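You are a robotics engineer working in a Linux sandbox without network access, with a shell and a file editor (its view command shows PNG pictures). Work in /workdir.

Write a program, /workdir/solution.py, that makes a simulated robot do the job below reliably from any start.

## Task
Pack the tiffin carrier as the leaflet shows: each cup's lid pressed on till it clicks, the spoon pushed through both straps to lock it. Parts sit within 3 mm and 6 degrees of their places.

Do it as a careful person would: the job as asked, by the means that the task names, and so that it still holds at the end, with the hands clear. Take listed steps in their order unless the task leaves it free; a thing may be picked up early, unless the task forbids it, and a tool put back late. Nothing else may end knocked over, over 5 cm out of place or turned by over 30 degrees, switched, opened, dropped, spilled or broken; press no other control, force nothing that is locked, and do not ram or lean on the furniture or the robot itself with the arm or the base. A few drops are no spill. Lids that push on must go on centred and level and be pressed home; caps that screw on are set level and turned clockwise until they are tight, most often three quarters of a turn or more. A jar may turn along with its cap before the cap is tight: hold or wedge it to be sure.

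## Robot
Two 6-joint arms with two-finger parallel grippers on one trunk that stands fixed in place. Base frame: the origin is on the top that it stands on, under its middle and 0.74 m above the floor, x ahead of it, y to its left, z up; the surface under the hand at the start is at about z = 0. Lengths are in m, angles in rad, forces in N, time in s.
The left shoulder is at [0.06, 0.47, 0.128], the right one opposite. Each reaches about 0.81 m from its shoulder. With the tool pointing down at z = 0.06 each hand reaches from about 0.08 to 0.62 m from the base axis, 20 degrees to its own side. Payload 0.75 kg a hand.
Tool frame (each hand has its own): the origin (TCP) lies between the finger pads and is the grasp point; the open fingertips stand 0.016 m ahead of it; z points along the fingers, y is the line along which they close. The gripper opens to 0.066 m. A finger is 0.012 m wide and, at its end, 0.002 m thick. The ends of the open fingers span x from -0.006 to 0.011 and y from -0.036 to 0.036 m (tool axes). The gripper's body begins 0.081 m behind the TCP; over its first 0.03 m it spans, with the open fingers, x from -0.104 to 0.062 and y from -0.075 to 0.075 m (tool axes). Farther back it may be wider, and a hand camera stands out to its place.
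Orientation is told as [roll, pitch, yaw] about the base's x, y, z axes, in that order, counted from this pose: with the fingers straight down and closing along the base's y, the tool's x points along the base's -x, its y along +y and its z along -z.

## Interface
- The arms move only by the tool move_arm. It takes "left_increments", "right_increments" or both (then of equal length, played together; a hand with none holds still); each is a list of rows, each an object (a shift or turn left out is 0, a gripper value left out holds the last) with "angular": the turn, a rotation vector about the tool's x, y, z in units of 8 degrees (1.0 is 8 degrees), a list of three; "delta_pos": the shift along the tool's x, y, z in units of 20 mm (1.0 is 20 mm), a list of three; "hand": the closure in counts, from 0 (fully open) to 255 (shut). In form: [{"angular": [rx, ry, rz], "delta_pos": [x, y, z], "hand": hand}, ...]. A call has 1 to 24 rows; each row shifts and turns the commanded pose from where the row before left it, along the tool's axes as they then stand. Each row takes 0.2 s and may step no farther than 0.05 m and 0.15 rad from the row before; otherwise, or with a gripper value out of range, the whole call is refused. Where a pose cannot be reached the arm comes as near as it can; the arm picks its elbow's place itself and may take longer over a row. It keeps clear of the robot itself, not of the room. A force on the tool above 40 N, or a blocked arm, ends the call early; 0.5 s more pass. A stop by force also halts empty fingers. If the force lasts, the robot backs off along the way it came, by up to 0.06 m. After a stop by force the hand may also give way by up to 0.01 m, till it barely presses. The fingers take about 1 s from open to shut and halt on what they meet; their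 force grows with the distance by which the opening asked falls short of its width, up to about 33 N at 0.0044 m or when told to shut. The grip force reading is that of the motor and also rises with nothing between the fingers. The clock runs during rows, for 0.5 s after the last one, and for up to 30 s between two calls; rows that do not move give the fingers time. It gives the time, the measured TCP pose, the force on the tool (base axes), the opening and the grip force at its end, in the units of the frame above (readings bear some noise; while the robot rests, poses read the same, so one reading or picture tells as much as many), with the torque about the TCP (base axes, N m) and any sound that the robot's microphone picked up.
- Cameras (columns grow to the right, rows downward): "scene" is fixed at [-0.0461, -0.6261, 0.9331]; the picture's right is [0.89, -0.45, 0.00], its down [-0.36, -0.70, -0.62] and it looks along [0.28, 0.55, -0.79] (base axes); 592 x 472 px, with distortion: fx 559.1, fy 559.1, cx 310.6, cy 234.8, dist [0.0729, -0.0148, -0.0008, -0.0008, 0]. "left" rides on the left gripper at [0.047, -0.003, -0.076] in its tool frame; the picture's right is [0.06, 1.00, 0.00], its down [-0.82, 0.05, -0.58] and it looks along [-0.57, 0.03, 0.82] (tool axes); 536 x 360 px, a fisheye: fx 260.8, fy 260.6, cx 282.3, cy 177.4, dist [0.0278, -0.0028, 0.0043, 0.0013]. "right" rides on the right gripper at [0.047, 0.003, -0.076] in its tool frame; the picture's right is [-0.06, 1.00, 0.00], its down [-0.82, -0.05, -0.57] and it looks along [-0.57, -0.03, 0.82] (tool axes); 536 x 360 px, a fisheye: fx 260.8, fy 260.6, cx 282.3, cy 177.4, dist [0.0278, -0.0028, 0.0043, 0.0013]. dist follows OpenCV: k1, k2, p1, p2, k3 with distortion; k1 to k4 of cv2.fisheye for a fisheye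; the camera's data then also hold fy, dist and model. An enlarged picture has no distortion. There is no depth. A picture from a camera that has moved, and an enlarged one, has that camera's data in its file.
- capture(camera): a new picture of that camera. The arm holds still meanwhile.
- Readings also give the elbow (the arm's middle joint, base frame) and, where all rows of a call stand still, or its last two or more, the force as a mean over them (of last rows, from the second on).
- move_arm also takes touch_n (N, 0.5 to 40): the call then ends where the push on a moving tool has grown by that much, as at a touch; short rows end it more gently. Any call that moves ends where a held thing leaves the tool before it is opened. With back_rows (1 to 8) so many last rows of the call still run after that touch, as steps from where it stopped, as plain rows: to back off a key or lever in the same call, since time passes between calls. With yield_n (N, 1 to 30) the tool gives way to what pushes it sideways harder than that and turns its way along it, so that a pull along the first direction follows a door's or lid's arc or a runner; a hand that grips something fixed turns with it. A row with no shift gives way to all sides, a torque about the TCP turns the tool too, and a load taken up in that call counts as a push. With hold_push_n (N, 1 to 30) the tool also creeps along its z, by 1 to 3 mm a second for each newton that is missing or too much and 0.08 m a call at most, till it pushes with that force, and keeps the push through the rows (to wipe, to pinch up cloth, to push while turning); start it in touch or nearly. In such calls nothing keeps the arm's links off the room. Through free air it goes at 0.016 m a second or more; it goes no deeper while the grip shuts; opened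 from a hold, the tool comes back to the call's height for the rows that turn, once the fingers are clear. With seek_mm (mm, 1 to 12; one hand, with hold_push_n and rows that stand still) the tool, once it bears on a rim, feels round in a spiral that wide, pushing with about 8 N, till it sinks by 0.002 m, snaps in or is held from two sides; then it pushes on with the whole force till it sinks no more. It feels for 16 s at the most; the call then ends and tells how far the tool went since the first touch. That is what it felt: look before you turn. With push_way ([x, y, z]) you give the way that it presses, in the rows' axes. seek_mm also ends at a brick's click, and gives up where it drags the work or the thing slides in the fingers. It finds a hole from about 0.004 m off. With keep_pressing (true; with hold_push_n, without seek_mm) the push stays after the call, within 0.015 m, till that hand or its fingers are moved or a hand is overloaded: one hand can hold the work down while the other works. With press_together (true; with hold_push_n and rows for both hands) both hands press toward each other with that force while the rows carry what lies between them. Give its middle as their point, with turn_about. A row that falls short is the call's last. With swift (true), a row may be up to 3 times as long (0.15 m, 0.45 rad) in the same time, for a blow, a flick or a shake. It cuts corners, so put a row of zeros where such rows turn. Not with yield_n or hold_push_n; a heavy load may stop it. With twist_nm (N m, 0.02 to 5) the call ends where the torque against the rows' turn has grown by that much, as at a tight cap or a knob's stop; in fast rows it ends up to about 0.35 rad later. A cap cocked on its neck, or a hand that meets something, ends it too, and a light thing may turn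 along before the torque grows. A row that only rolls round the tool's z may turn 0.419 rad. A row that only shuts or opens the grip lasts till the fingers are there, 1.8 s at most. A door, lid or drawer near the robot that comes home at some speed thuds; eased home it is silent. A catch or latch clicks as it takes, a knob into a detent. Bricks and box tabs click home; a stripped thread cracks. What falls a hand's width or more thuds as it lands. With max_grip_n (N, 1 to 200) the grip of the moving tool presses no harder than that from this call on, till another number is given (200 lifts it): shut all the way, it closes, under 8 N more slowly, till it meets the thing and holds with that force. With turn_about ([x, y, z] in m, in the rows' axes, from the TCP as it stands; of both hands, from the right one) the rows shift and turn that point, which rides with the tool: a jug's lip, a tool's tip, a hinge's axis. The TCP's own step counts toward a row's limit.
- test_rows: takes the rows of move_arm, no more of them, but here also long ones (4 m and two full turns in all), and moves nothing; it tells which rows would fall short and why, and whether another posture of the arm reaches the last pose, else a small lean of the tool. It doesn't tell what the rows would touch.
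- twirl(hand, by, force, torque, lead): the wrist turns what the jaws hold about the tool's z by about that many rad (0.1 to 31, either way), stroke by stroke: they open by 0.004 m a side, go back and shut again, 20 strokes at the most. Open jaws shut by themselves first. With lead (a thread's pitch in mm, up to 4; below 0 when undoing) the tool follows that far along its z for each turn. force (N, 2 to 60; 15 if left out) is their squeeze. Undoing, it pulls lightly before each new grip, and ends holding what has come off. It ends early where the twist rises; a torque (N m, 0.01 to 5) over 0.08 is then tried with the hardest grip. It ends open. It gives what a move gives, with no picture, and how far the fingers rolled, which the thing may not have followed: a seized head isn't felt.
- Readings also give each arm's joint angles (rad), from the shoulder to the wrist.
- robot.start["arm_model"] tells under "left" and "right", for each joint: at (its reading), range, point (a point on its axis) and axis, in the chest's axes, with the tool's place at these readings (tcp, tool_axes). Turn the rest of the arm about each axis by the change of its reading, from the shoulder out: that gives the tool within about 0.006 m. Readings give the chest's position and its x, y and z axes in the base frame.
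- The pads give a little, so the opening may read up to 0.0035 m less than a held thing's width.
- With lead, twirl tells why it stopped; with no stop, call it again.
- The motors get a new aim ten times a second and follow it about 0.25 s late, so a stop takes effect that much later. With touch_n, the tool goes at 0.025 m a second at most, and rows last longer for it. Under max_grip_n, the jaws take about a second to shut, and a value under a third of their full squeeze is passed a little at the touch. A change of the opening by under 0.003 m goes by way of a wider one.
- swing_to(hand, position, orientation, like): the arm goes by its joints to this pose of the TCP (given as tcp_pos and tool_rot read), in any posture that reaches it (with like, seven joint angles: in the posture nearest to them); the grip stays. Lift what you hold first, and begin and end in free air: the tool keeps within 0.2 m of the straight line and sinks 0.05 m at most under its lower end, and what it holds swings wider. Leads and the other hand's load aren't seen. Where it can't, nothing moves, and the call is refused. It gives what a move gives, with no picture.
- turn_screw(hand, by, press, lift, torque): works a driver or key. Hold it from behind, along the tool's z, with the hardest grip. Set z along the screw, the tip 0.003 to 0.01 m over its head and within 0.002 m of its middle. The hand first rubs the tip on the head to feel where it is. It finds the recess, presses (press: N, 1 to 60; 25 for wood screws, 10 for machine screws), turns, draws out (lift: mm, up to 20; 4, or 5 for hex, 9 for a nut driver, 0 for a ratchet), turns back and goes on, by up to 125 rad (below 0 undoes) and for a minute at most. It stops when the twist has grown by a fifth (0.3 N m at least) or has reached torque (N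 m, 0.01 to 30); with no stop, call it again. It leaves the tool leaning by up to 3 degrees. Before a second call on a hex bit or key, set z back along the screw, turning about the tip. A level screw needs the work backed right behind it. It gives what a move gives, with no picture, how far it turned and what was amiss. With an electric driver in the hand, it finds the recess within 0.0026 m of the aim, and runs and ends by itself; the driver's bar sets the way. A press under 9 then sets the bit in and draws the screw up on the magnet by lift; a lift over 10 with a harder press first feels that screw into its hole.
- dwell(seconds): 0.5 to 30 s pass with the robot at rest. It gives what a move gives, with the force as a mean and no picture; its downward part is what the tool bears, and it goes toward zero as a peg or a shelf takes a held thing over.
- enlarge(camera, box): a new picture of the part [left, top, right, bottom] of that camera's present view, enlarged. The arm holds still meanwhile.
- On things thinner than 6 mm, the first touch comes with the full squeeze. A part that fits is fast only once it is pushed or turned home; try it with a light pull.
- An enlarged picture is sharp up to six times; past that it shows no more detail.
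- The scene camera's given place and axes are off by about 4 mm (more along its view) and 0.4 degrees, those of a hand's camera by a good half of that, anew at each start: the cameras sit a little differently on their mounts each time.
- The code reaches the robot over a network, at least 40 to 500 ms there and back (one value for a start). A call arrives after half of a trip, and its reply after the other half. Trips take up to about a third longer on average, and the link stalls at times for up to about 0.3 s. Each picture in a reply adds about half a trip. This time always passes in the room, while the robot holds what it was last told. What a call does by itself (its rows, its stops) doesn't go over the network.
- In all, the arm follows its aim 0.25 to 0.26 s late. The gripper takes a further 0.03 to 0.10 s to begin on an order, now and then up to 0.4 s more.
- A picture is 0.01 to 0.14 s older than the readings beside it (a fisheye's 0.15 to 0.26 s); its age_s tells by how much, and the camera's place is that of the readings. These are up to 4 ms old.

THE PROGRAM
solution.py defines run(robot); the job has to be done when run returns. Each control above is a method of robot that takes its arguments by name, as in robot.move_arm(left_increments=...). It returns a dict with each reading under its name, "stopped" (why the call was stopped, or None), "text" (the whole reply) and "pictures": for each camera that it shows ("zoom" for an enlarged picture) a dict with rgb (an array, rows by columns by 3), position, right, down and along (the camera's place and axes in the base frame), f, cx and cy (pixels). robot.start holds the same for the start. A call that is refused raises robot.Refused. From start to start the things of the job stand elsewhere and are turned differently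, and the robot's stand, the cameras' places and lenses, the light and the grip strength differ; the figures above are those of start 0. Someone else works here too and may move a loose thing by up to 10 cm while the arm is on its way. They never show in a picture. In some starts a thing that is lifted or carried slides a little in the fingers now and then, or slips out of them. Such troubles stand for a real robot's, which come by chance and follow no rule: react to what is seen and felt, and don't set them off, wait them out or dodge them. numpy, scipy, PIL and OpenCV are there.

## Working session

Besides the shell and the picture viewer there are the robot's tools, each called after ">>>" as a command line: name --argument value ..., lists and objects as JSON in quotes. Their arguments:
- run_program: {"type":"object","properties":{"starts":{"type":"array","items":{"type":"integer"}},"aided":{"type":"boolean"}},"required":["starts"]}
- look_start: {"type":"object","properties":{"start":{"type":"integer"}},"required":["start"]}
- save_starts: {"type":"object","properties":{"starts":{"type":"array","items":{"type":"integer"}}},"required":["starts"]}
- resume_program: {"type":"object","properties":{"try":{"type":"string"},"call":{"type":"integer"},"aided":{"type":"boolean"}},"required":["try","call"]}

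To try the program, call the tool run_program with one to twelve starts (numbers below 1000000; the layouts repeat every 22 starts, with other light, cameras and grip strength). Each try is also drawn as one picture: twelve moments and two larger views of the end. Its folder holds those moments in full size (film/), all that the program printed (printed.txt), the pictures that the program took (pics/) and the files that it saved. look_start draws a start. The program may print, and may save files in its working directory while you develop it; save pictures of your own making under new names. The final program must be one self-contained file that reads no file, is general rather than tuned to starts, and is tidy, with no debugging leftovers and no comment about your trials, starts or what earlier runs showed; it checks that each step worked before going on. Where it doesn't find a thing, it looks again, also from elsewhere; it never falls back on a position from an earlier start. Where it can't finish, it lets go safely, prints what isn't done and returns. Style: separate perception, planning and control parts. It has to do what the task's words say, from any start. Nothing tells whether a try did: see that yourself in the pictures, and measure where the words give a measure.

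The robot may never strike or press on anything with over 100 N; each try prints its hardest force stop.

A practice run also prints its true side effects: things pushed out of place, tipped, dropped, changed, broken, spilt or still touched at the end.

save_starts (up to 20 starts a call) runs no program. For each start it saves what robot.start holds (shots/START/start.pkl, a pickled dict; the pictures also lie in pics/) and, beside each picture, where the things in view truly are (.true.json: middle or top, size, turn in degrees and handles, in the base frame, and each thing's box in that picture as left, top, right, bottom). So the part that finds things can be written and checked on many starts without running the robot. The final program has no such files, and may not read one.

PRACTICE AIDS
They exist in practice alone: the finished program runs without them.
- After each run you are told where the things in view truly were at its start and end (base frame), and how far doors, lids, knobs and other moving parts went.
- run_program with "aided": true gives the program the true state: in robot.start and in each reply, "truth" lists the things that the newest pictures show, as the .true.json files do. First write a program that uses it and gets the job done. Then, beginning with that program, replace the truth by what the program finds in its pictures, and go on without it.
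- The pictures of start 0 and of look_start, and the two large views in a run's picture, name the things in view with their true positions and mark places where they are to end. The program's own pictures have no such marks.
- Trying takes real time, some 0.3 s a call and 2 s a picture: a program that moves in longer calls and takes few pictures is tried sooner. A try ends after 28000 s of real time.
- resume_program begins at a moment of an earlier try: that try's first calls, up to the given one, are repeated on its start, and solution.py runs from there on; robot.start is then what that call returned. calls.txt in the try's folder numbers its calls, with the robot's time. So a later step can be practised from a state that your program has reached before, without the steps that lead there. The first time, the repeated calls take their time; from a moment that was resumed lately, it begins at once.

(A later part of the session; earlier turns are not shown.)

View /workdir/v/a.png

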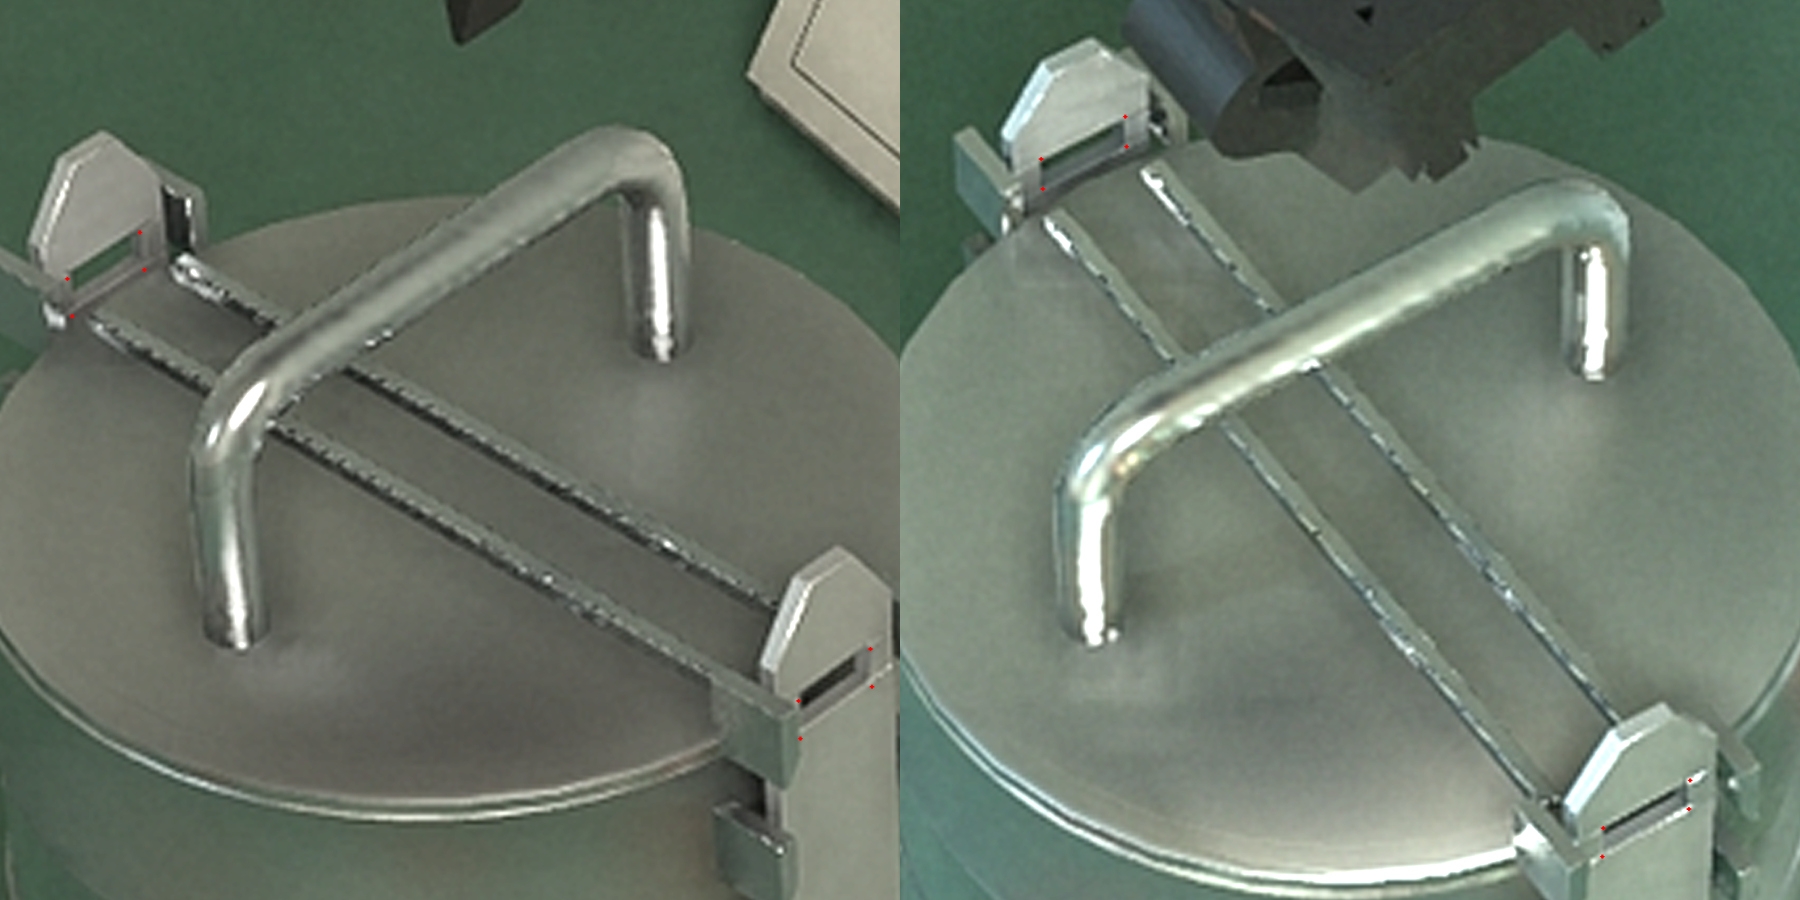

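```bash
cd /workdir && ls -la . src tools exp && wc -l src/* && cat src/00_head.py src/10_shapes.py
```

```text
.:
total 116
drwxr-xr-x 11 agent agent  4096 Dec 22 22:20 .
drwxr-xr-x 22 root  root   4096 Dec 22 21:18 ..
drwxr-xr-x  2 agent agent  4096 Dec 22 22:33 __pycache__
drwxr-xr-x  2 agent agent  4096 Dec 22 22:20 exp
drwxr-xr-x  2 agent agent  4096 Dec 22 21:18 pics
drwxr-xr-x 20 agent agent  4096 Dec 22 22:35 runs
drwxr-xr-x 41 agent agent  4096 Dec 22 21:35 shots
-rw-r--r--  1 agent agent 67452 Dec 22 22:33 solution.py
drwxr-xr-x  2 agent agent  4096 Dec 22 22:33 src
drwxr-xr-x  3 agent agent  4096 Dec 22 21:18 start0
drwxr-xr-x  2 agent agent  4096 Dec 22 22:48 tools
drwxr-xr-x  2 agent agent  4096 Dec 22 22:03 v

exp:
total 51384
drwxr-xr-x  2 agent agent     4096 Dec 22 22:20 .
drwxr-xr-x 11 agent agent     4096 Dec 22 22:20 ..
-rw-r--r--  1 agent agent      793 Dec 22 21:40 an1.py
-rw-r--r--  1 agent agent      552 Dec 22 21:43 an2.py
-rw-r--r--  1 agent agent      712 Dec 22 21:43 an3.py
-rw-r--r--  1 agent agent     1485 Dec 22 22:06 an4.py
-rw-r--r--  1 agent agent     1239 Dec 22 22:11 an5.py
-rw-r--r--  1 agent agent     1510 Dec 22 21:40 base.py
-rw-r--r--  1 agent agent     1242 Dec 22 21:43 cam.py
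-rw-r--r--  1 agent agent     2956 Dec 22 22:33 e1.py
-rw-r--r--  1 agent agent     2513 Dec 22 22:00 errm.py
-rw-r--r--  1 agent agent     3267 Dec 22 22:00 errm2.py
-rw-r--r--  1 agent agent     2423 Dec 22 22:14 fing.py
-rw-r--r--  1 agent agent 48228104 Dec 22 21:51 geo.pkl
-rw-r--r--  1 agent agent     2770 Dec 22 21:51 geo.py
-rw-r--r--  1 agent agent     1288 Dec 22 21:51 geo1.py
-rw-r--r--  1 agent agent     1234 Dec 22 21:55 geo2.py
-rw-r--r--  1 agent agent      943 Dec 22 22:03 geo3.py
-rw-r--r--  1 agent agent     1013 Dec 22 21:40 kin.py
-rw-r--r--  1 agent agent  4229023 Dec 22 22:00 obs.pkl
-rw-r--r--  1 agent agent    76070 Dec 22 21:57 pnp.pkl
-rw-r--r--  1 agent agent     2979 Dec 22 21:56 pnp.py

src:
total 84
drwxr-xr-x  2 agent agent  4096 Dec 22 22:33 .
drwxr-xr-x 11 agent agent  4096 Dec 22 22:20 ..
-rw-r--r--  1 agent agent  3537 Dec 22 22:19 00_head.py
-rw-r--r--  1 agent agent  8767 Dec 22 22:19 10_shapes.py
-rw-r--r--  1 agent agent  6758 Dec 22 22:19 20_robot.py
-rw-r--r--  1 agent agent 13639 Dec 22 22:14 30_vision.py
-rw-r--r--  1 agent agent  9205 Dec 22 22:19 40_world.py
-rw-r--r--  1 agent agent  9919 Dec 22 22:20 60_planning.py
-rw-r--r--  1 agent agent  6201 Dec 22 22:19 70_control.py
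-rw-r--r--  1 agent agent  2502 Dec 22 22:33 80_job.py

tools:
total 32
drwxr-xr-x  2 agent agent 4096 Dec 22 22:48 .
drwxr-xr-x 11 agent agent 4096 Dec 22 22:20 ..
-rwxr-xr-x  1 agent agent  244 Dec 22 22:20 build.sh
-rw-r--r--  1 agent agent 3968 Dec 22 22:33 dev.py
-rw-r--r--  1 agent agent 1923 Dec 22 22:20 fake.py
-rw-r--r--  1 agent agent 1106 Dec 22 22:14 lib.py
-rw-r--r--  1 agent agent  844 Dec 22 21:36 mont.py
-rw-r--r--  1 agent agent 3367 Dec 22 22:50 replay.py
  126 src/00_head.py
  185 src/10_shapes.py
  153 src/20_robot.py
  261 src/30_vision.py
  200 src/40_world.py
  206 src/60_planning.py
  122 src/70_control.py
   54 src/80_job.py
 1307 total
"""Packs a tiffin carrier: three tiers, six lidded cups, the cover and the locking spoon.

Models      shapes of the parts and of the robot, and the arms' kinematics
Perception  fits those shapes to the edges in pictures; one Kalman filter holds the
            poses of the parts and the calibration errors of the arms and cameras
Planning    grasps, set-down spots and collision-free paths
Control     follows joint paths while making up for the joints' friction
Job         the leaflet's steps, each of them checked before the next
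"""
import itertools
from collections import namedtuple
from functools import lru_cache

import cv2
import numpy as np
from scipy.spatial import ConvexHull, cKDTree

MM = 1e-3
DEG = np.pi / 180
UP = np.array([0.0, 0.0, 1.0])
HANDS = ("left", "right")


class Setback(Exception):
    """A step did not work out this time."""


# ======================================================================================
# Models: poses
# ======================================================================================

def rot_x(angle):
    c, s = np.cos(angle), np.sin(angle)
    return np.array([[1, 0, 0], [0, c, -s], [0, s, c]])


def rot_y(angle):
    c, s = np.cos(angle), np.sin(angle)
    return np.array([[c, 0, s], [0, 1, 0], [-s, 0, c]])


def rot_z(angle):
    c, s = np.cos(angle), np.sin(angle)
    return np.array([[c, -s, 0], [s, c, 0], [0, 0, 1]])


def rot_of(vector):
    return cv2.Rodrigues(np.asarray(vector, float))[0]


def vector_of(rot):
    sine = np.array([rot[2, 1] - rot[1, 2], rot[0, 2] - rot[2, 0], rot[1, 0] - rot[0, 1]]) / 2
    return sine if np.trace(rot) > 2.99999 else cv2.Rodrigues(rot)[0].ravel()


def pose(position=(0, 0, 0), rot=None):
    result = np.eye(4)
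    result[:3, 3] = position
    if rot is not None:
        result[:3, :3] = rot
    return result


def inverse(t):
    return pose(-t[:3, 3] @ t[:3, :3], t[:3, :3].T)


def carry(t, points):
    return np.asarray(points) @ t[:3, :3].T + t[:3, 3]


def nudged(t, delta):
    """The pose shifted by delta[:3] and turned about its own origin by delta[3:]."""
    return pose(t[:3, 3] + delta[:3], rot_of(delta[3:]) @ t[:3, :3])


def difference(t, reference):
    """The delta that nudges the reference onto t."""
    return np.r_[t[:3, 3] - reference[:3, 3], vector_of(t[:3, :3] @ reference[:3, :3].T)]


def raised(t, height):
    return pose(UP * height) @ t


def yaw_of(t):
    return np.arctan2(t[1, 0], t[0, 0])


def tilt_of(t):
    return np.arccos(np.clip(t[2, 2], -1, 1))


def levelled(t, height=None):
    """The pose turned upright by the shortest way, at the given height if there is one."""
    axis = np.cross(t[:3, 2], UP)
    rot = rot_of(axis / (norm(axis) + 1e-12) * tilt_of(t)) @ t[:3, :3]
    return pose([t[0, 3], t[1, 3], t[2, 3] if height is None else height], rot)


def lever(offset):
    """Maps a delta about one origin to the same motion about an origin at this offset."""
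    result = np.eye(6)
    x, y, z = offset
    result[:3, 3:] = [[0, z, -y], [-z, 0, x], [y, -x, 0]]
    return result


def norm(vectors):
    return np.linalg.norm(vectors, axis=-1)


def unit(vectors):
    return vectors / (norm(vectors)[..., None] + 1e-12)


def wrapped(angle):
    return (angle + np.pi) % (2 * np.pi) - np.pi


def spread(across, height, tilt, turn):
    """Covariance of a delta from its standard deviations in mm and degrees."""
    return np.diag(np.square([across * MM, across * MM, height * MM,
                              tilt * DEG, tilt * DEG, turn * DEG]))


# ======================================================================================
# Models: shapes (given in mm, kept in m)
#
# An edge sample is four vectors: its point, its tangent and the normals of the two
# faces that meet there.
# ======================================================================================

class Hull:
    """A convex solid. Only the edges of drawn solids are looked for in pictures."""

    def __init__(self, corners, drawn=True):
        corners = np.array(corners, float) * MM
        hull = ConvexHull(corners)
        self.drawn = drawn
        self.planes = np.unique(hull.equations.round(7), axis=0)
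        normals = hull.equations[:, :3]
        self.ridges = np.array([
            [*corners[np.delete(hull.simplices[i], k)], normals[i], normals[j]]
            for i, neighbours in enumerate(hull.neighbors) for k, j in enumerate(neighbours)
            if j > i and normals[i] @ normals[j] < 0.9999])

    def distance(self, points):
        return (points @ self.planes[:, :3].T + self.planes[:, 3]).max(axis=1)

    def hides(self, eye, points, margin):
        outside = self.planes[:, :3] @ eye + self.planes[:, 3] - margin
        rate = (points - eye) @ self.planes[:, :3].T + 1e-15
        crossing = -outside / rate
        enter = np.where(rate < 0, crossing, 0).max(axis=1, initial=0)
        leave = np.where(rate > 0, crossing, 1).min(axis=1, initial=1)
        return enter < leave

    def edges(self, step, eye=None):
        counts = np.maximum(1, norm(self.ridges[:, 1] - self.ridges[:, 0]) // step).astype(int)
        samples = np.repeat(self.ridges, counts, axis=0)
        share = np.concatenate([(np.arange(n) + 0.5) / n for n in counts])
        along = samples[:, 1] - samples[:, 0]
        samples[:, 0] += along * share[:, None]
        samples[:, 1] = unit(along)
        return samples


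class Tube:
    """An upright ring or disc; its outside may taper to another radius at the foot."""

    def __init__(self, inner, outer, low, high, foot=None, drawn=True):
        self.inner, self.outer, self.low, self.high = np.array([inner, outer, low, high]) * MM
        self.foot = self.outer if foot is None else foot * MM
        self.drawn = drawn

    def radius_at(self, height):
        return np.interp(height, [self.low, self.high], [self.foot, self.outer])

    def distance(self, points):
        radius, height = np.hypot(points[:, 0], points[:, 1]), points[:, 2]
        across = radius - self.radius_at(height)
        if self.inner:
            across = np.maximum(across, self.inner - radius)
        along = np.maximum(self.low - height, height - self.high)
        return np.where((across > 0) & (along > 0), np.hypot(across, along),
                        np.maximum(across, along))

    def hides(self, eye, points, margin):
        rays = points - eye + 1e-15
        ends = (np.array([[self.low - margin], [self.high + margin]]) - eye[2]) / rays[:, 2]
        enter, leave = np.clip(np.sort(ends, axis=0), 0, 1)
        nearest = np.clip(-rays[:, :2] @ eye[:2] / norm(rays[:, :2]) ** 2, enter, leave)
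        spots = eye + rays * np.array([enter, nearest, leave])[..., None]
        radii = norm(spots[..., :2])
        meets = (enter < leave) & (radii < self.radius_at(spots[..., 2]) + margin).any(axis=0)
        return meets & (radii.max(axis=0) > self.inner - margin) if self.inner else meets

    def edges(self, step, eye=None):
        circles = [(self.outer, self.high, 1, 1), (self.foot, self.low, -1, 1)]
        if self.inner:
            circles.append((self.inner, self.high, 1, -1))
        samples = []
        for radius, height, facing, outward in circles:
            angles = np.linspace(0, 2 * np.pi, int(2 * np.pi * radius / step) + 4, endpoint=False)
            radial = np.c_[np.cos(angles), np.sin(angles), 0 * angles]
            samples.append(np.stack([radial * radius + UP * height, np.cross(UP, radial),
                                     0 * radial + UP * facing, radial * outward], axis=1))
        if eye is not None and norm(eye[:2]) > self.outer:
            for side in (-1, 1):
                bearing = np.arctan2(eye[1], eye[0]) + side * np.arccos(self.outer / norm(eye[:2]))
                radial, tangent, _ = rot_z(bearing).T
                flank = unit(radial * (self.outer - self.foot) + UP * (self.high - self.low))
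                samples += [[[radial * self.radius_at(z) + UP * z, flank,
                              unit(radial + tangent), unit(radial - tangent)]]
                            for z in np.arange(self.low + step, self.high - step, step)]
        return np.concatenate(samples)


class Shape:
    """A rigid union of solids."""

    def __init__(self, *solids):
        self.solids = solids
        self.skin = np.concatenate([solid.edges(4 * MM)[:, 0] for solid in solids])
        self.low, self.high = self.skin.min(axis=0) - 2 * MM, self.skin.max(axis=0) + 2 * MM
        self.centre = (self.low + self.high) / 2
        self.radius = norm(self.skin - self.centre).max() + 2 * MM

    def gap_to(self, points, limit):
        """The least distance to these points, or the limit if that is less."""
        near = points[((points > self.low - limit) & (points < self.high + limit)).all(axis=1)]
        if not len(near):
            return limit
        return min(limit, *(solid.distance(near).min() for solid in self.solids))

    def hides(self, eye, points, margin):
        """Which points the shape, grown by the margin, hides from the eye."""
        hidden = np.zeros(len(points), bool)
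        near = norm(np.cross(unit(points - eye), self.centre - eye)) < self.radius + margin
        if near.any():
            for solid in self.solids:
                if solid.distance(eye[None])[0] > margin + 2 * MM:
                    hidden[near] |= solid.hides(eye, points[near], margin)
        return hidden

    def outline(self, eye, step, creases):
        """The edge samples that the eye sees; sharp edges inside the contour are optional."""
        samples = np.concatenate([s.edges(step, eye) for s in self.solids if s.drawn])
        to_eye = unit(eye - samples[:, 0])
        facing = np.einsum("nij,nj->ni", samples[:, 2:], to_eye) > 0
        seen = facing[:, 0] != facing[:, 1]
        if creases:
            seen |= facing.all(axis=1) & ((samples[:, 2] * samples[:, 3]).sum(axis=1) < 0.5)
        samples = samples[seen & (abs((samples[:, 1] * to_eye).sum(axis=1)) < 0.98)]
        return samples[~self.hides(eye, samples[:, 0], -0.3 * MM)]


def box(xs, ys, zs, drawn=True):
    return Hull(list(itertools.product(xs, ys, zs)), drawn)


def lugs(zs):
    return [box((sx * 62, sx * 74), (sy * 12, sy * 15), zs) for sx in (-1, 1) for sy in (-1, 1)]


def strap(side):
    xs = (side * 66, side * 69)
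    profile = [(11, 3), (11, 193.5), (4, 203.3)]
    return Hull([(x, sy * y, z) for x in xs for y, z in profile for sy in (-1, 1)])


def tier(*filling):
    return Shape(Tube(61.7, 64.4, 6, 62, foot=63.7), Tube(0, 59, 0, 3, drawn=False),
                 *lugs((40, 52)), *filling)


def cover():
    ring = [(4.3 * np.cos(a), 4.3 * np.sin(a)) for a in np.arange(10) * np.pi / 5]
    bar = Hull([(u, y, 45.5 + v) for u, v in ring for y in (-36, 36)])
    legs = [Hull([(u, y + v, z) for u, v in ring for z in (9, 40)]) for y in (-40, 40)]
    rails = [box((-60, 60), (side * 6.5, side * 9), (8, 12)) for side in (-1, 1)]
    return Shape(Tube(0, 64.2, 6, 9), Tube(0, 60.5, 0, 6, drawn=False), bar, *legs, *rails,
                 *lugs((8, 20)))


def spoon():
    def blade(*stations):
        return Hull([(x, side * y, z) for x, y in stations for side in (-1, 1) for z in (-1.4, 1.4)])
    bowl = Hull([(96.5 + 23 * np.cos(a) * np.cos(b), 15.7 * np.sin(a) * np.cos(b), 3.2 * np.sin(b))
                 for a in np.arange(28) * np.pi / 14 for b in (-1.1, -0.4, 0, 0.4, 1.1)])
    return Shape(blade((-119.5, 2), (-110, 5), (41, 5)), blade((41, 8.3), (75, 5)), bowl)


CUP = Shape(Tube(24.9, 27.2, 1, 32, foot=25), Tube(0, 24.2, 0, 21.6, drawn=False))
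SHAPES = {
    "frame": Shape(Tube(0, 69, 0, 5), Tube(61, 64.7, 5, 10), strap(1), strap(-1)),
    "rice tier": tier(Tube(0, 61.7, 3, 47, drawn=False)),
    "empty tier": tier(),
    "pickle cup": CUP,
    "chutney cup": CUP,
    "lid": Shape(Tube(0, 27.1, 5.5, 7.5), Tube(0, 24.5, 0, 5.5, drawn=False), Tube(0, 6.2, 7, 20)),
    "cover": cover(),
    "spoon": spoon(),
    "spoon rest": Shape(box((-95, 45), (-14, 14), (0, 4)), box((-93, -83), (-13.5, 13.5), (3, 12)),
                        box((31, 41), (-13.5, 13.5), (3, 12))),
    "leaflet": Shape(Hull([(x + thick, y, z) for x, z in ((0, 0), (148, 260)) for y in (-208, 208)
                           for thick in (0, 2)]), box((0, 189), (-208, 208), (0, 1))),
}
```

```bash
cd /workdir && cat src/20_robot.py src/30_vision.py
```

```text
# ======================================================================================
# Models: the robot
#
# Joint vectors hold waist, shoulder, elbow, forearm roll, wrist pitch and wrist roll,
# with the right arm's signs for both arms.
# ======================================================================================

UPPER_ARM, UPPER_ARM_BEND, FOREARM, HAND_LENGTH = 0.3059, 0.1961, 0.3, 0.1998
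JOINT_LOW = np.array([-3.05, -1.81, 0.035, -3.05, -1.83, -3.05])
JOINT_HIGH = np.array([3.05, 1.22, 3.10, 3.05, 2.19, 3.05])
TOOL_DOWN = np.diag([-1.0, 1.0, -1.0])
PAD, PAD_RADIUS = np.array([3.1, 0, 11]) * MM, 5 * MM
FULL_OPENING = 66 * MM


def finger(side):
    """A finger, in tool axes but with y counted from its pad."""
    def slab(*sections, drawn):
        return Hull([(x, side * y, z) for z, xs, ys in sections for x in xs for y in ys], drawn)
    return Shape(slab((16, (-1.9, 8.1), (0, 1.7)), (-34, (-17.8, 18.8), (4, 21.1)), drawn=True),
                 slab((-31, (-20, 19), (4, 23)), (-47, (-25, 30), (5, 26)),
                      (-62, (-28, 30), (6, 26)), (-77, (-20, 22), (6, 26)), drawn=False))


FINGERS = {side: finger(side) for side in (-1, 1)}
PALM = Shape(box((-24, 27), (-76, 76), (-110, -76)), box((20, 62), (-13, 13), (-97, -71)),
             box((-116, -30), (-26, 26), (-142, -94)), box((-42, 30), (-32, 32), (-225, -85)))
UPPER_ARM_SHAPE = Shape(box((-22, 22), (-30, 30), (0, 320)), box((-22, 85), (-45, 45), (265, 330)))
FOREARM_SHAPE = Shape(box((-28, 28), (-40, 40), (-25, 325)))
ARM_BASE = Shape(Tube(0, 72, 0, 160), Tube(0, 108, 0, 14), box((-200, 0), (-50, 50), (0, 50)))
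HEAD_POLE = Shape(Tube(0, 42, 0, 85), Tube(0, 22, 0, 560), Tube(0, 85, 540, 760))


def link_poses(joints):
    """Upper arm, forearm and tool, seen from the shoulder."""
    upper = rot_z(joints[0]) @ rot_y(joints[1])
    fore = upper @ rot_y(joints[2])
    tool = fore @ rot_z(joints[3]) @ rot_y(joints[4]) @ rot_z(joints[5])
    elbow = upper @ rot_y(UPPER_ARM_BEND)[:, 2] * UPPER_ARM
    tcp = elbow + fore[:, 2] * FOREARM + tool[:, 2] * HAND_LENGTH
    return pose(rot=upper), pose(elbow, fore), pose(tcp, tool)


def joints_for(tool):
    """The elbow-up joints for a tool pose seen from the shoulder; stretched if too far."""
    wrist = tool[:3, 3] - tool[:3, 2] * HAND_LENGTH
    waist = np.arctan2(wrist[1], wrist[0])
    cosine = (wrist @ wrist - UPPER_ARM ** 2 - FOREARM ** 2) / (2 * UPPER_ARM * FOREARM)
    bend = np.arccos(np.clip(cosine, -1, 1))
    lean = (np.arctan2(norm(wrist[:2]), wrist[2])
            - np.arctan2(FOREARM * np.sin(bend), UPPER_ARM + FOREARM * np.cos(bend)))
    m = (rot_z(waist) @ rot_y(lean + bend)).T @ tool[:3, :3]
    return np.array([waist, lean - UPPER_ARM_BEND, bend + UPPER_ARM_BEND,
                     np.arctan2(m[1, 2], m[0, 2]), np.arccos(np.clip(m[2, 2], -1, 1)),
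                     np.arctan2(m[2, 1], -m[2, 0])])


def joint_torques(joints, forces):
    """The torques from forces that act on the given links (0 to 2) at the given points."""
    upper, fore, tool = link_poses(joints)
    wrist = carry(fore, UP * FOREARM)
    axes = np.array([UP, upper[:3, 1], upper[:3, 1], fore[:3, 2],
                     fore[:3, :3] @ rot_z(joints[3])[:, 1], tool[:3, 2]])
    origins = np.array([0 * UP, 0 * UP, fore[:3, 3], wrist, wrist, wrist])
    torques = np.zeros(6)
    for link, point, force in forces:
        count = (2, 3, 6)[link]
        arms = carry((upper, fore, tool)[link], point) - origins
        torques[:count] += (np.cross(arms, force) * axes).sum(axis=1)[:count]
    return torques


def gravity_torques(joints):
    return joint_torques(joints, [(0, [0.03, 0, 0.15], -7.8 * UP), (1, [0, 0, 0.15], -7.4 * UP),
                                  (2, [0, 0, -0.12], -7.4 * UP)])


class Limb:
    """An arm as the program knows it: its readings and the errors found in them.

    The errors are joint offsets, the joints' sag under gravity and the shoulder's delta.
    """

    DOUBT = np.diag(np.square([0.03] * 6 + [1e-6, 0.002, 0.003, 0.015, 0.015, 1e-6]
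                              + [0.005] * 3 + [0.01] * 3))

    def __init__(self, name, start):
        self.name = name
        self.shoulder = pose(np.add(start["chest position"], start["arm_model"][name]["point"][1]))
        self.errors = np.zeros(len(self.DOUBT))
        self.read(start)

    def read(self, reply):
        roll, pitch, yaw = reply[self.name + "_tool_rot"]
        rot = rot_z(yaw) @ rot_y(pitch) @ rot_x(roll) @ TOOL_DOWN
        self.read_pose(pose(reply[self.name + "_tcp_pos"], rot))
        self.opening = reply[self.name + "_grip_width"]

    def read_pose(self, tool):
        self.joints = joints_for(inverse(self.shoulder) @ tool)

    def reckoned(self, joints):
        """The tool pose that the robot itself reckons from these readings."""
        return self.shoulder @ link_poses(joints)[2]

    def slack(self, joints):
        return self.errors[:6] + self.errors[6:12] * cached_gravity(tuple(joints.round(2)))

    def links(self, joints=None):
        joints = self.joints if joints is None else joints
        shoulder = nudged(self.shoulder, self.errors[12:])
        return [shoulder @ link for link in link_poses(joints + self.slack(joints))]

    def pose(self, joints=None):
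        """Where the tool truly is at these readings."""
        return self.links(joints)[2]

    def true_joints(self, tool):
        return joints_for(inverse(nudged(self.shoulder, self.errors[12:])) @ tool)

    def solve(self, tool):
        """The readings at which the tool truly has this pose, if it is within reach."""
        true = self.true_joints(tool)
        return true - self.slack(true - self.slack(true))

    def shapes(self, joints=None, opening=None):
        """Upper arm, forearm, palm and the two fingers, with their poses."""
        upper, fore, tool = self.links(joints)
        half = (self.opening if opening is None else opening) / 2
        return [(UPPER_ARM_SHAPE, upper), (FOREARM_SHAPE, fore), (PALM, tool),
                *((shape, tool @ pose([0, side * half, 0])) for side, shape in FINGERS.items())]

    def base(self):
        return ARM_BASE, levelled(self.shoulder, 0)

    def correct(self, change):
        self.errors = self.errors + change

    def sensitivity(self):
        """How the delta of the tool's pose depends on the errors."""
        errors, reference, columns = self.errors, self.pose(), []
        for change in np.eye(len(errors)) * 1e-5:
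            self.errors = errors + change
            columns.append(difference(self.pose(), reference) / 1e-5)
        self.errors = errors
        return np.array(columns).T


@lru_cache(maxsize=4096)
def cached_gravity(joints):
    return gravity_torques(np.array(joints))


# ======================================================================================
# Perception: pictures and their edges
# ======================================================================================

def camera_pose(data):
    u, _, v = np.linalg.svd(np.array([data["right"], data["down"], data["along"]], float).T)
    return pose(data["position"], u @ v)


class Lens:
    """Maps between camera axes and pixels."""

    def __init__(self, data):
        self.focal = np.array([data["f"], data.get("fy", data["f"])])
        self.centre = np.array([data["cx"], data["cy"]]) - 0.5
        self.size = np.array(data["rgb"].shape[1::-1])
        self.model = data.get("model")
        self.dist = np.array(data.get("dist", np.zeros(5)), float)

    def project(self, points):
        k = self.dist
        if self.model == "fisheye":
            radius = norm(points[..., :2]) + 1e-12
            angle = np.arctan2(radius, points[..., 2])
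            a2 = np.minimum(angle ** 2, 2.5)
            gain = angle * (1 + a2 * (k[0] + a2 * (k[1] + a2 * (k[2] + a2 * k[3])))) / radius
            return points[..., :2] * gain[..., None] * self.focal + self.centre
        flat = points[..., :2] / np.maximum(points[..., 2:], 1e-3)
        if self.model:
            r2 = np.minimum((flat ** 2).sum(axis=-1, keepdims=True), 1.0)
            skew = k[[3, 2]]
            gain = 1 + r2 * (k[0] + r2 * (k[1] + r2 * k[4])) + 2 * (flat @ skew)[..., None]
            flat = flat * gain + r2 * skew
        return flat * self.focal + self.centre

    def rays(self, pixels):
        flat = ((np.asarray(pixels, float) - self.centre) / self.focal)[:, None]
        if self.model:
            undistort = cv2.fisheye.undistortPoints if self.model == "fisheye" else cv2.undistortPoints
            flat = undistort(flat, np.eye(3), self.dist)
        return np.c_[flat[:, 0], np.ones(len(flat))]

    def shows(self, pixels, border=4):
        inside = ((pixels > border) & (pixels < self.size - 1 - border)).all(axis=-1)
        if self.model == "fisheye":
            inside &= norm((pixels - self.centre) / self.focal) < 1.08
        return inside


def sample(image, pixels):
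    """Bilinear values of an image at a list of pixels."""
    pixels = np.clip(pixels, 0, np.array(image.shape[1::-1]) - 1.001)
    (u, v), (a, b) = pixels.astype(int).T, (pixels % 1).T
    return ((image[v, u].T * (1 - a) + image[v, u + 1].T * a) * (1 - b)
            + (image[v + 1, u].T * (1 - a) + image[v + 1, u + 1].T * a) * b).T


class Picture:
    """A picture from the named camera, with its edge points, their normals and weights."""

    def __init__(self, data, camera):
        self.camera, self.rgb = camera, data["rgb"]
        self.lens, self.read_pose = Lens(data), camera_pose(data)
        smooth = cv2.GaussianBlur(self.rgb.astype(np.float32), (0, 0), 0.9)
        gx, gy = cv2.Scharr(smooth, -1, 1, 0) / 32, cv2.Scharr(smooth, -1, 0, 1) / 32
        xx, xy, yy = ((a * b).sum(axis=2) for a, b in ((gx, gx), (gx, gy), (gy, gy)))
        slope = np.sqrt((xx + yy + np.hypot(xx - yy, 2 * xy)) / 2)
        grain = max(0.3, np.percentile(slope[slope > 0][::7], 35))
        rows, columns = np.nonzero(slope > 2 * grain)
        angles = np.arctan2(2 * xy[rows, columns], (xx - yy)[rows, columns]) / 2
        spots, normals = np.c_[columns, rows], np.c_[np.cos(angles), np.sin(angles)]
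        here = slope[rows, columns]
        far_back, back, ahead, far_ahead = (sample(slope, spots + normals * d) for d in (-3, -1, 1, 3))
        weights = np.minimum(1, (here - np.minimum(far_back, far_ahead)) / (4 * grain))
        keep = (here > back) & (here >= ahead) & (weights > 0.35)
        offsets = (ahead - back)[keep] / (2 * (2 * here - ahead - back)[keep])
        self.normals, self.weights = normals[keep], weights[keep]
        self.spots = spots[keep] + self.normals * offsets[:, None]
        self.tree = cKDTree(self.spots)


def mosaic(tiles):
    """One picture made of enlarged parts of the same view."""
    focal = min(tile["f"] for tile in tiles)
    lenses = [Lens(tile) for tile in tiles]
    low = np.min([-lens.centre / lens.focal for lens in lenses], axis=0) * focal
    high = np.max([(lens.size - lens.centre) / lens.focal for lens in lenses], axis=0) * focal
    size = tuple((high - low).astype(int).tolist())
    total, weight = 0, 1e-6
    for tile, lens in zip(tiles, lenses):
        scale = focal / tile["f"]
        warp = np.c_[np.eye(2) * scale, -low - lens.centre * scale]
        ramps = [np.clip(np.minimum(np.arange(n), np.arange(n)[::-1]) - 2, 0, 30) for n in lens.size]
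        share = cv2.warpAffine(np.outer(ramps[1], ramps[0]).astype(np.float32), warp, size)[..., None]
        total = total + share * cv2.warpAffine(tile["rgb"], warp, size, flags=cv2.INTER_CUBIC)
        weight = weight + share
    return {**tiles[0], "rgb": (total / weight).round().astype(np.uint8),
            "f": focal, "cx": 0.5 - low[0], "cy": 0.5 - low[1]}


class EdgeMap:
    """A grid that tells how well an edge of each direction is borne out at each place."""

    BINS = 12

    def __init__(self, spots, normals, weights, low, high, cell):
        self.low, self.cell = low, cell
        self.size = np.maximum(2, ((high - low) / cell).astype(int) + 2)
        inside = np.flatnonzero(((spots > low) & (spots < high)).all(axis=1))
        inside = inside[np.argsort(weights[inside])]
        u, v = ((spots[inside] - low) / cell + 0.5).astype(int).T
        grid = np.zeros((self.BINS, self.size[1], self.size[0]), np.float32)
        grid[self.bin_of(normals[inside]), v, u] = weights[inside]
        self.grid = np.maximum(grid, 0.7 * np.maximum(np.roll(grid, 1, 0), np.roll(grid, -1, 0)))
        for layer in self.grid:
            layer[:] = np.minimum(1, 2.1 * cv2.GaussianBlur(layer, (0, 0), 0.9))
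            layer -= 0.7 * cv2.blur(layer, (13, 13))
            layer[[0, -1]] = layer[:, [0, -1]] = 0

    def bin_of(self, normals):
        turns = np.arctan2(normals[..., 1], normals[..., 0]) / np.pi
        return np.rint(turns * self.BINS).astype(int) % self.BINS

    def support(self, spots, normals):
        cells = np.clip(((spots - self.low) / self.cell + 0.5).astype(np.int32), 0, self.size - 1)
        return self.grid[self.bin_of(normals), cells[..., 1], cells[..., 0]]

    def sweep(self, offsets, normals):
        """The mean support of a flat template, for its origin in every cell."""
        total = np.zeros(self.grid.shape[1:], np.float32)
        height, width = total.shape
        for (u, v), k in zip(np.rint(offsets / self.cell).astype(int), self.bin_of(normals)):
            if abs(u) < width and abs(v) < height:
                total[max(0, -v):height - max(0, v), max(0, -u):width - max(0, u)] += \
                    self.grid[k, max(0, v):height + min(0, v), max(0, u):width + min(0, u)]
        return total / len(offsets)


# ======================================================================================
# Perception: fitting outlines
# ======================================================================================

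def visible_outline(shape, place, picture, camera, screens):
    """The edge samples of a placed shape that the picture shows past the screens.

    A screen is a shape, its pose and a margin. Also gives the share of the outline shown.
    """
    eye = carry(inverse(place), camera[:3, 3])
    pixel = max(norm(eye - shape.centre), 0.05) / picture.lens.focal[0]
    samples = shape.outline(eye, np.clip(4 * pixel, 2 * MM, 5 * MM), pixel < 0.65 * MM)
    samples = samples @ place[:3, :3].T
    samples[:, 0] += place[:3, 3]
    count = max(1, len(samples))
    samples = samples[picture.lens.shows(picture.lens.project(carry(inverse(camera), samples[:, 0])))]
    for screen, where, margin in screens:
        if len(samples):
            back = inverse(where)
            samples = samples[~screen.hides(carry(back, camera[:3, 3]), carry(back, samples[:, 0]), margin)]
    return samples, len(samples) / count


class Fit:
    """Finds the delta, about an origin, that lays edge samples onto a picture's edges.

    `quality` is the share of samples that met an edge. `rows @ delta = values` is what
    the picture says, scaled to unit noise.
    """

    def __init__(self, picture, camera, samples, origin, doubt):
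        self.picture, self.view = picture, inverse(camera)
        self.samples, self.origin = samples, origin
        self.doubt = doubt + spread(0.05, 0.05, 0.02, 0.02)
        self.pixel = np.median(norm(samples[:, 0] - camera[:3, 3])) / picture.lens.focal[0]
        self.tolerance = np.hypot(0.6, 0.25 * MM / self.pixel)
        self.delta = np.zeros(6)
        self.search()
        self.refine()

    def projection(self, delta):
        """Pixels, outward normals and the pixels' derivatives by the delta."""
        def project(points):
            return self.picture.lens.project(carry(self.view, points))
        rot = rot_of(delta[3:])
        arms = (self.samples[:, 0] - self.origin) @ rot.T
        points = self.origin + delta[:3] + arms
        pixels = project(points)
        by_shift = np.stack([project(points + e * 1e-6) - pixels for e in np.eye(3)], axis=2) / 1e-6
        tangents = np.einsum("nij,nj->ni", by_shift, self.samples[:, 1] @ rot.T)
        outward = np.einsum("nij,nj->ni", by_shift, self.samples[:, 2:].sum(axis=1) @ rot.T)
        normals = unit(tangents[:, ::-1] * [1, -1])
        normals *= np.where((normals * outward).sum(axis=1) < 0, -1, 1)[:, None]
        return pixels, normals, np.concatenate([by_shift, np.cross(arms[:, None], by_shift)], axis=2)

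    def search(self):
        """Tries deltas drawn from the doubt, narrowing down on ever finer edge maps."""
        random = np.random.default_rng(0)
        root = np.linalg.cholesky(self.doubt)
        some = random.permutation(len(self.samples))[:220]
        pixels, normals, slopes = (a[some] for a in self.projection(self.delta))
        across = np.einsum("ni,nij->nj", normals, slopes) @ root
        powers, axes = np.linalg.eigh(across.T @ across / len(across))
        reach = np.sqrt(np.maximum(powers, 1e-9))
        if reach[-1] < 0.7 * self.tolerance:
            return
        root = root @ axes
        low = np.maximum(pixels.min(axis=0) - 6 * reach[-1] - 12, -12)
        high = np.minimum(pixels.max(axis=0) + 6 * reach[-1] + 12, self.picture.lens.size + 12)
        finest = 1.5 * self.tolerance
        cell, best = max(finest, reach[-1] / 4), np.zeros(6)
        trials = np.r_[[best], 1.4 * random.normal(size=(1500, 6))]
        for _ in range(8):
            edges = EdgeMap(self.picture.spots, self.picture.normals, self.picture.weights, low, high, cell)
            for width in (1.0, 0.5):
                moved = pixels + ((trials - best) @ (slopes @ root).reshape(-1, 6).T).reshape(len(trials), -1, 2)
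                scores = edges.support(moved, normals).mean(axis=1) - 0.004 * (trials ** 2).sum(axis=1)
                elite = trials[np.argsort(-scores)[:24]]
                steps = random.normal(size=(480, 6)) * np.minimum(0.6, width * cell / reach)
                trials = np.r_[elite, np.repeat(elite, 20, axis=0) + steps]
            best = trials[0]
            self.delta = root @ best
            if cell <= finest:
                break
            cell = max(finest, cell / 1.7)
            pixels, normals, slopes = (a[some] for a in self.projection(self.delta))

    def offsets(self, pixels, normals, window):
        """The distance along each normal to the nearest edge of like direction, or inf."""
        picture = self.picture
        gaps, found = picture.tree.query(pixels, k=8, distance_upper_bound=window + 0.7)
        found = np.minimum(found, len(picture.spots) - 1)
        alike = abs(np.einsum("nkj,nj->nk", picture.normals[found], normals)) > 0.92
        costs = np.where(alike, gaps + 2 * self.tolerance * (1 - picture.weights[found]), np.inf)
        chosen = found[np.arange(len(found)), costs.argmin(axis=1)]
        along = ((picture.spots[chosen] - pixels) * normals).sum(axis=1)
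        return np.where(np.isfinite(costs.min(axis=1)), along, np.inf), picture.weights[chosen]

    def refine(self):
        """Robust least squares, with the outline's apparent swelling as a seventh unknown."""
        prior = np.zeros((7, 7))
        prior[:6, :6] = np.linalg.inv(self.doubt)
        prior[6, 6] = (0.5 * self.tolerance) ** -2
        state = np.r_[self.delta, 0]
        for window in np.array([4, 3, 3, 2.5, 2.5]) * self.tolerance:
            pixels, normals, slopes = self.projection(state[:6])
            offsets, strengths = self.offsets(pixels + normals * state[6], normals, window)
            met = np.isfinite(offsets)
            design = np.c_[np.einsum("ni,nij->nj", normals, slopes), np.ones(len(met))][met]
            weights = strengths[met] / (self.tolerance ** 2 + offsets[met] ** 2) / (1 + met.sum() / 80)
            information = design.T @ (design * weights[:, None])
            pull = design.T @ (weights * offsets[met]) + information @ state
            state = np.linalg.solve(information + prior, pull)
        self.delta = state[:6]
        self.hits = (abs(offsets) < 1.6 * self.tolerance) * np.minimum(1, 1.5 * strengths)
        self.quality = self.hits.mean()
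        coupling = information[:6, 6] / (information[6, 6] + prior[6, 6])
        powers, axes = np.linalg.eigh(information[:6, :6] - np.outer(coupling, information[6, :6]))
        roots = np.sqrt(np.maximum(powers, 1e-3))
        self.rows = axes.T * roots[:, None]
        self.values = axes.T @ (pull[:6] - coupling * pull[6]) / roots
```

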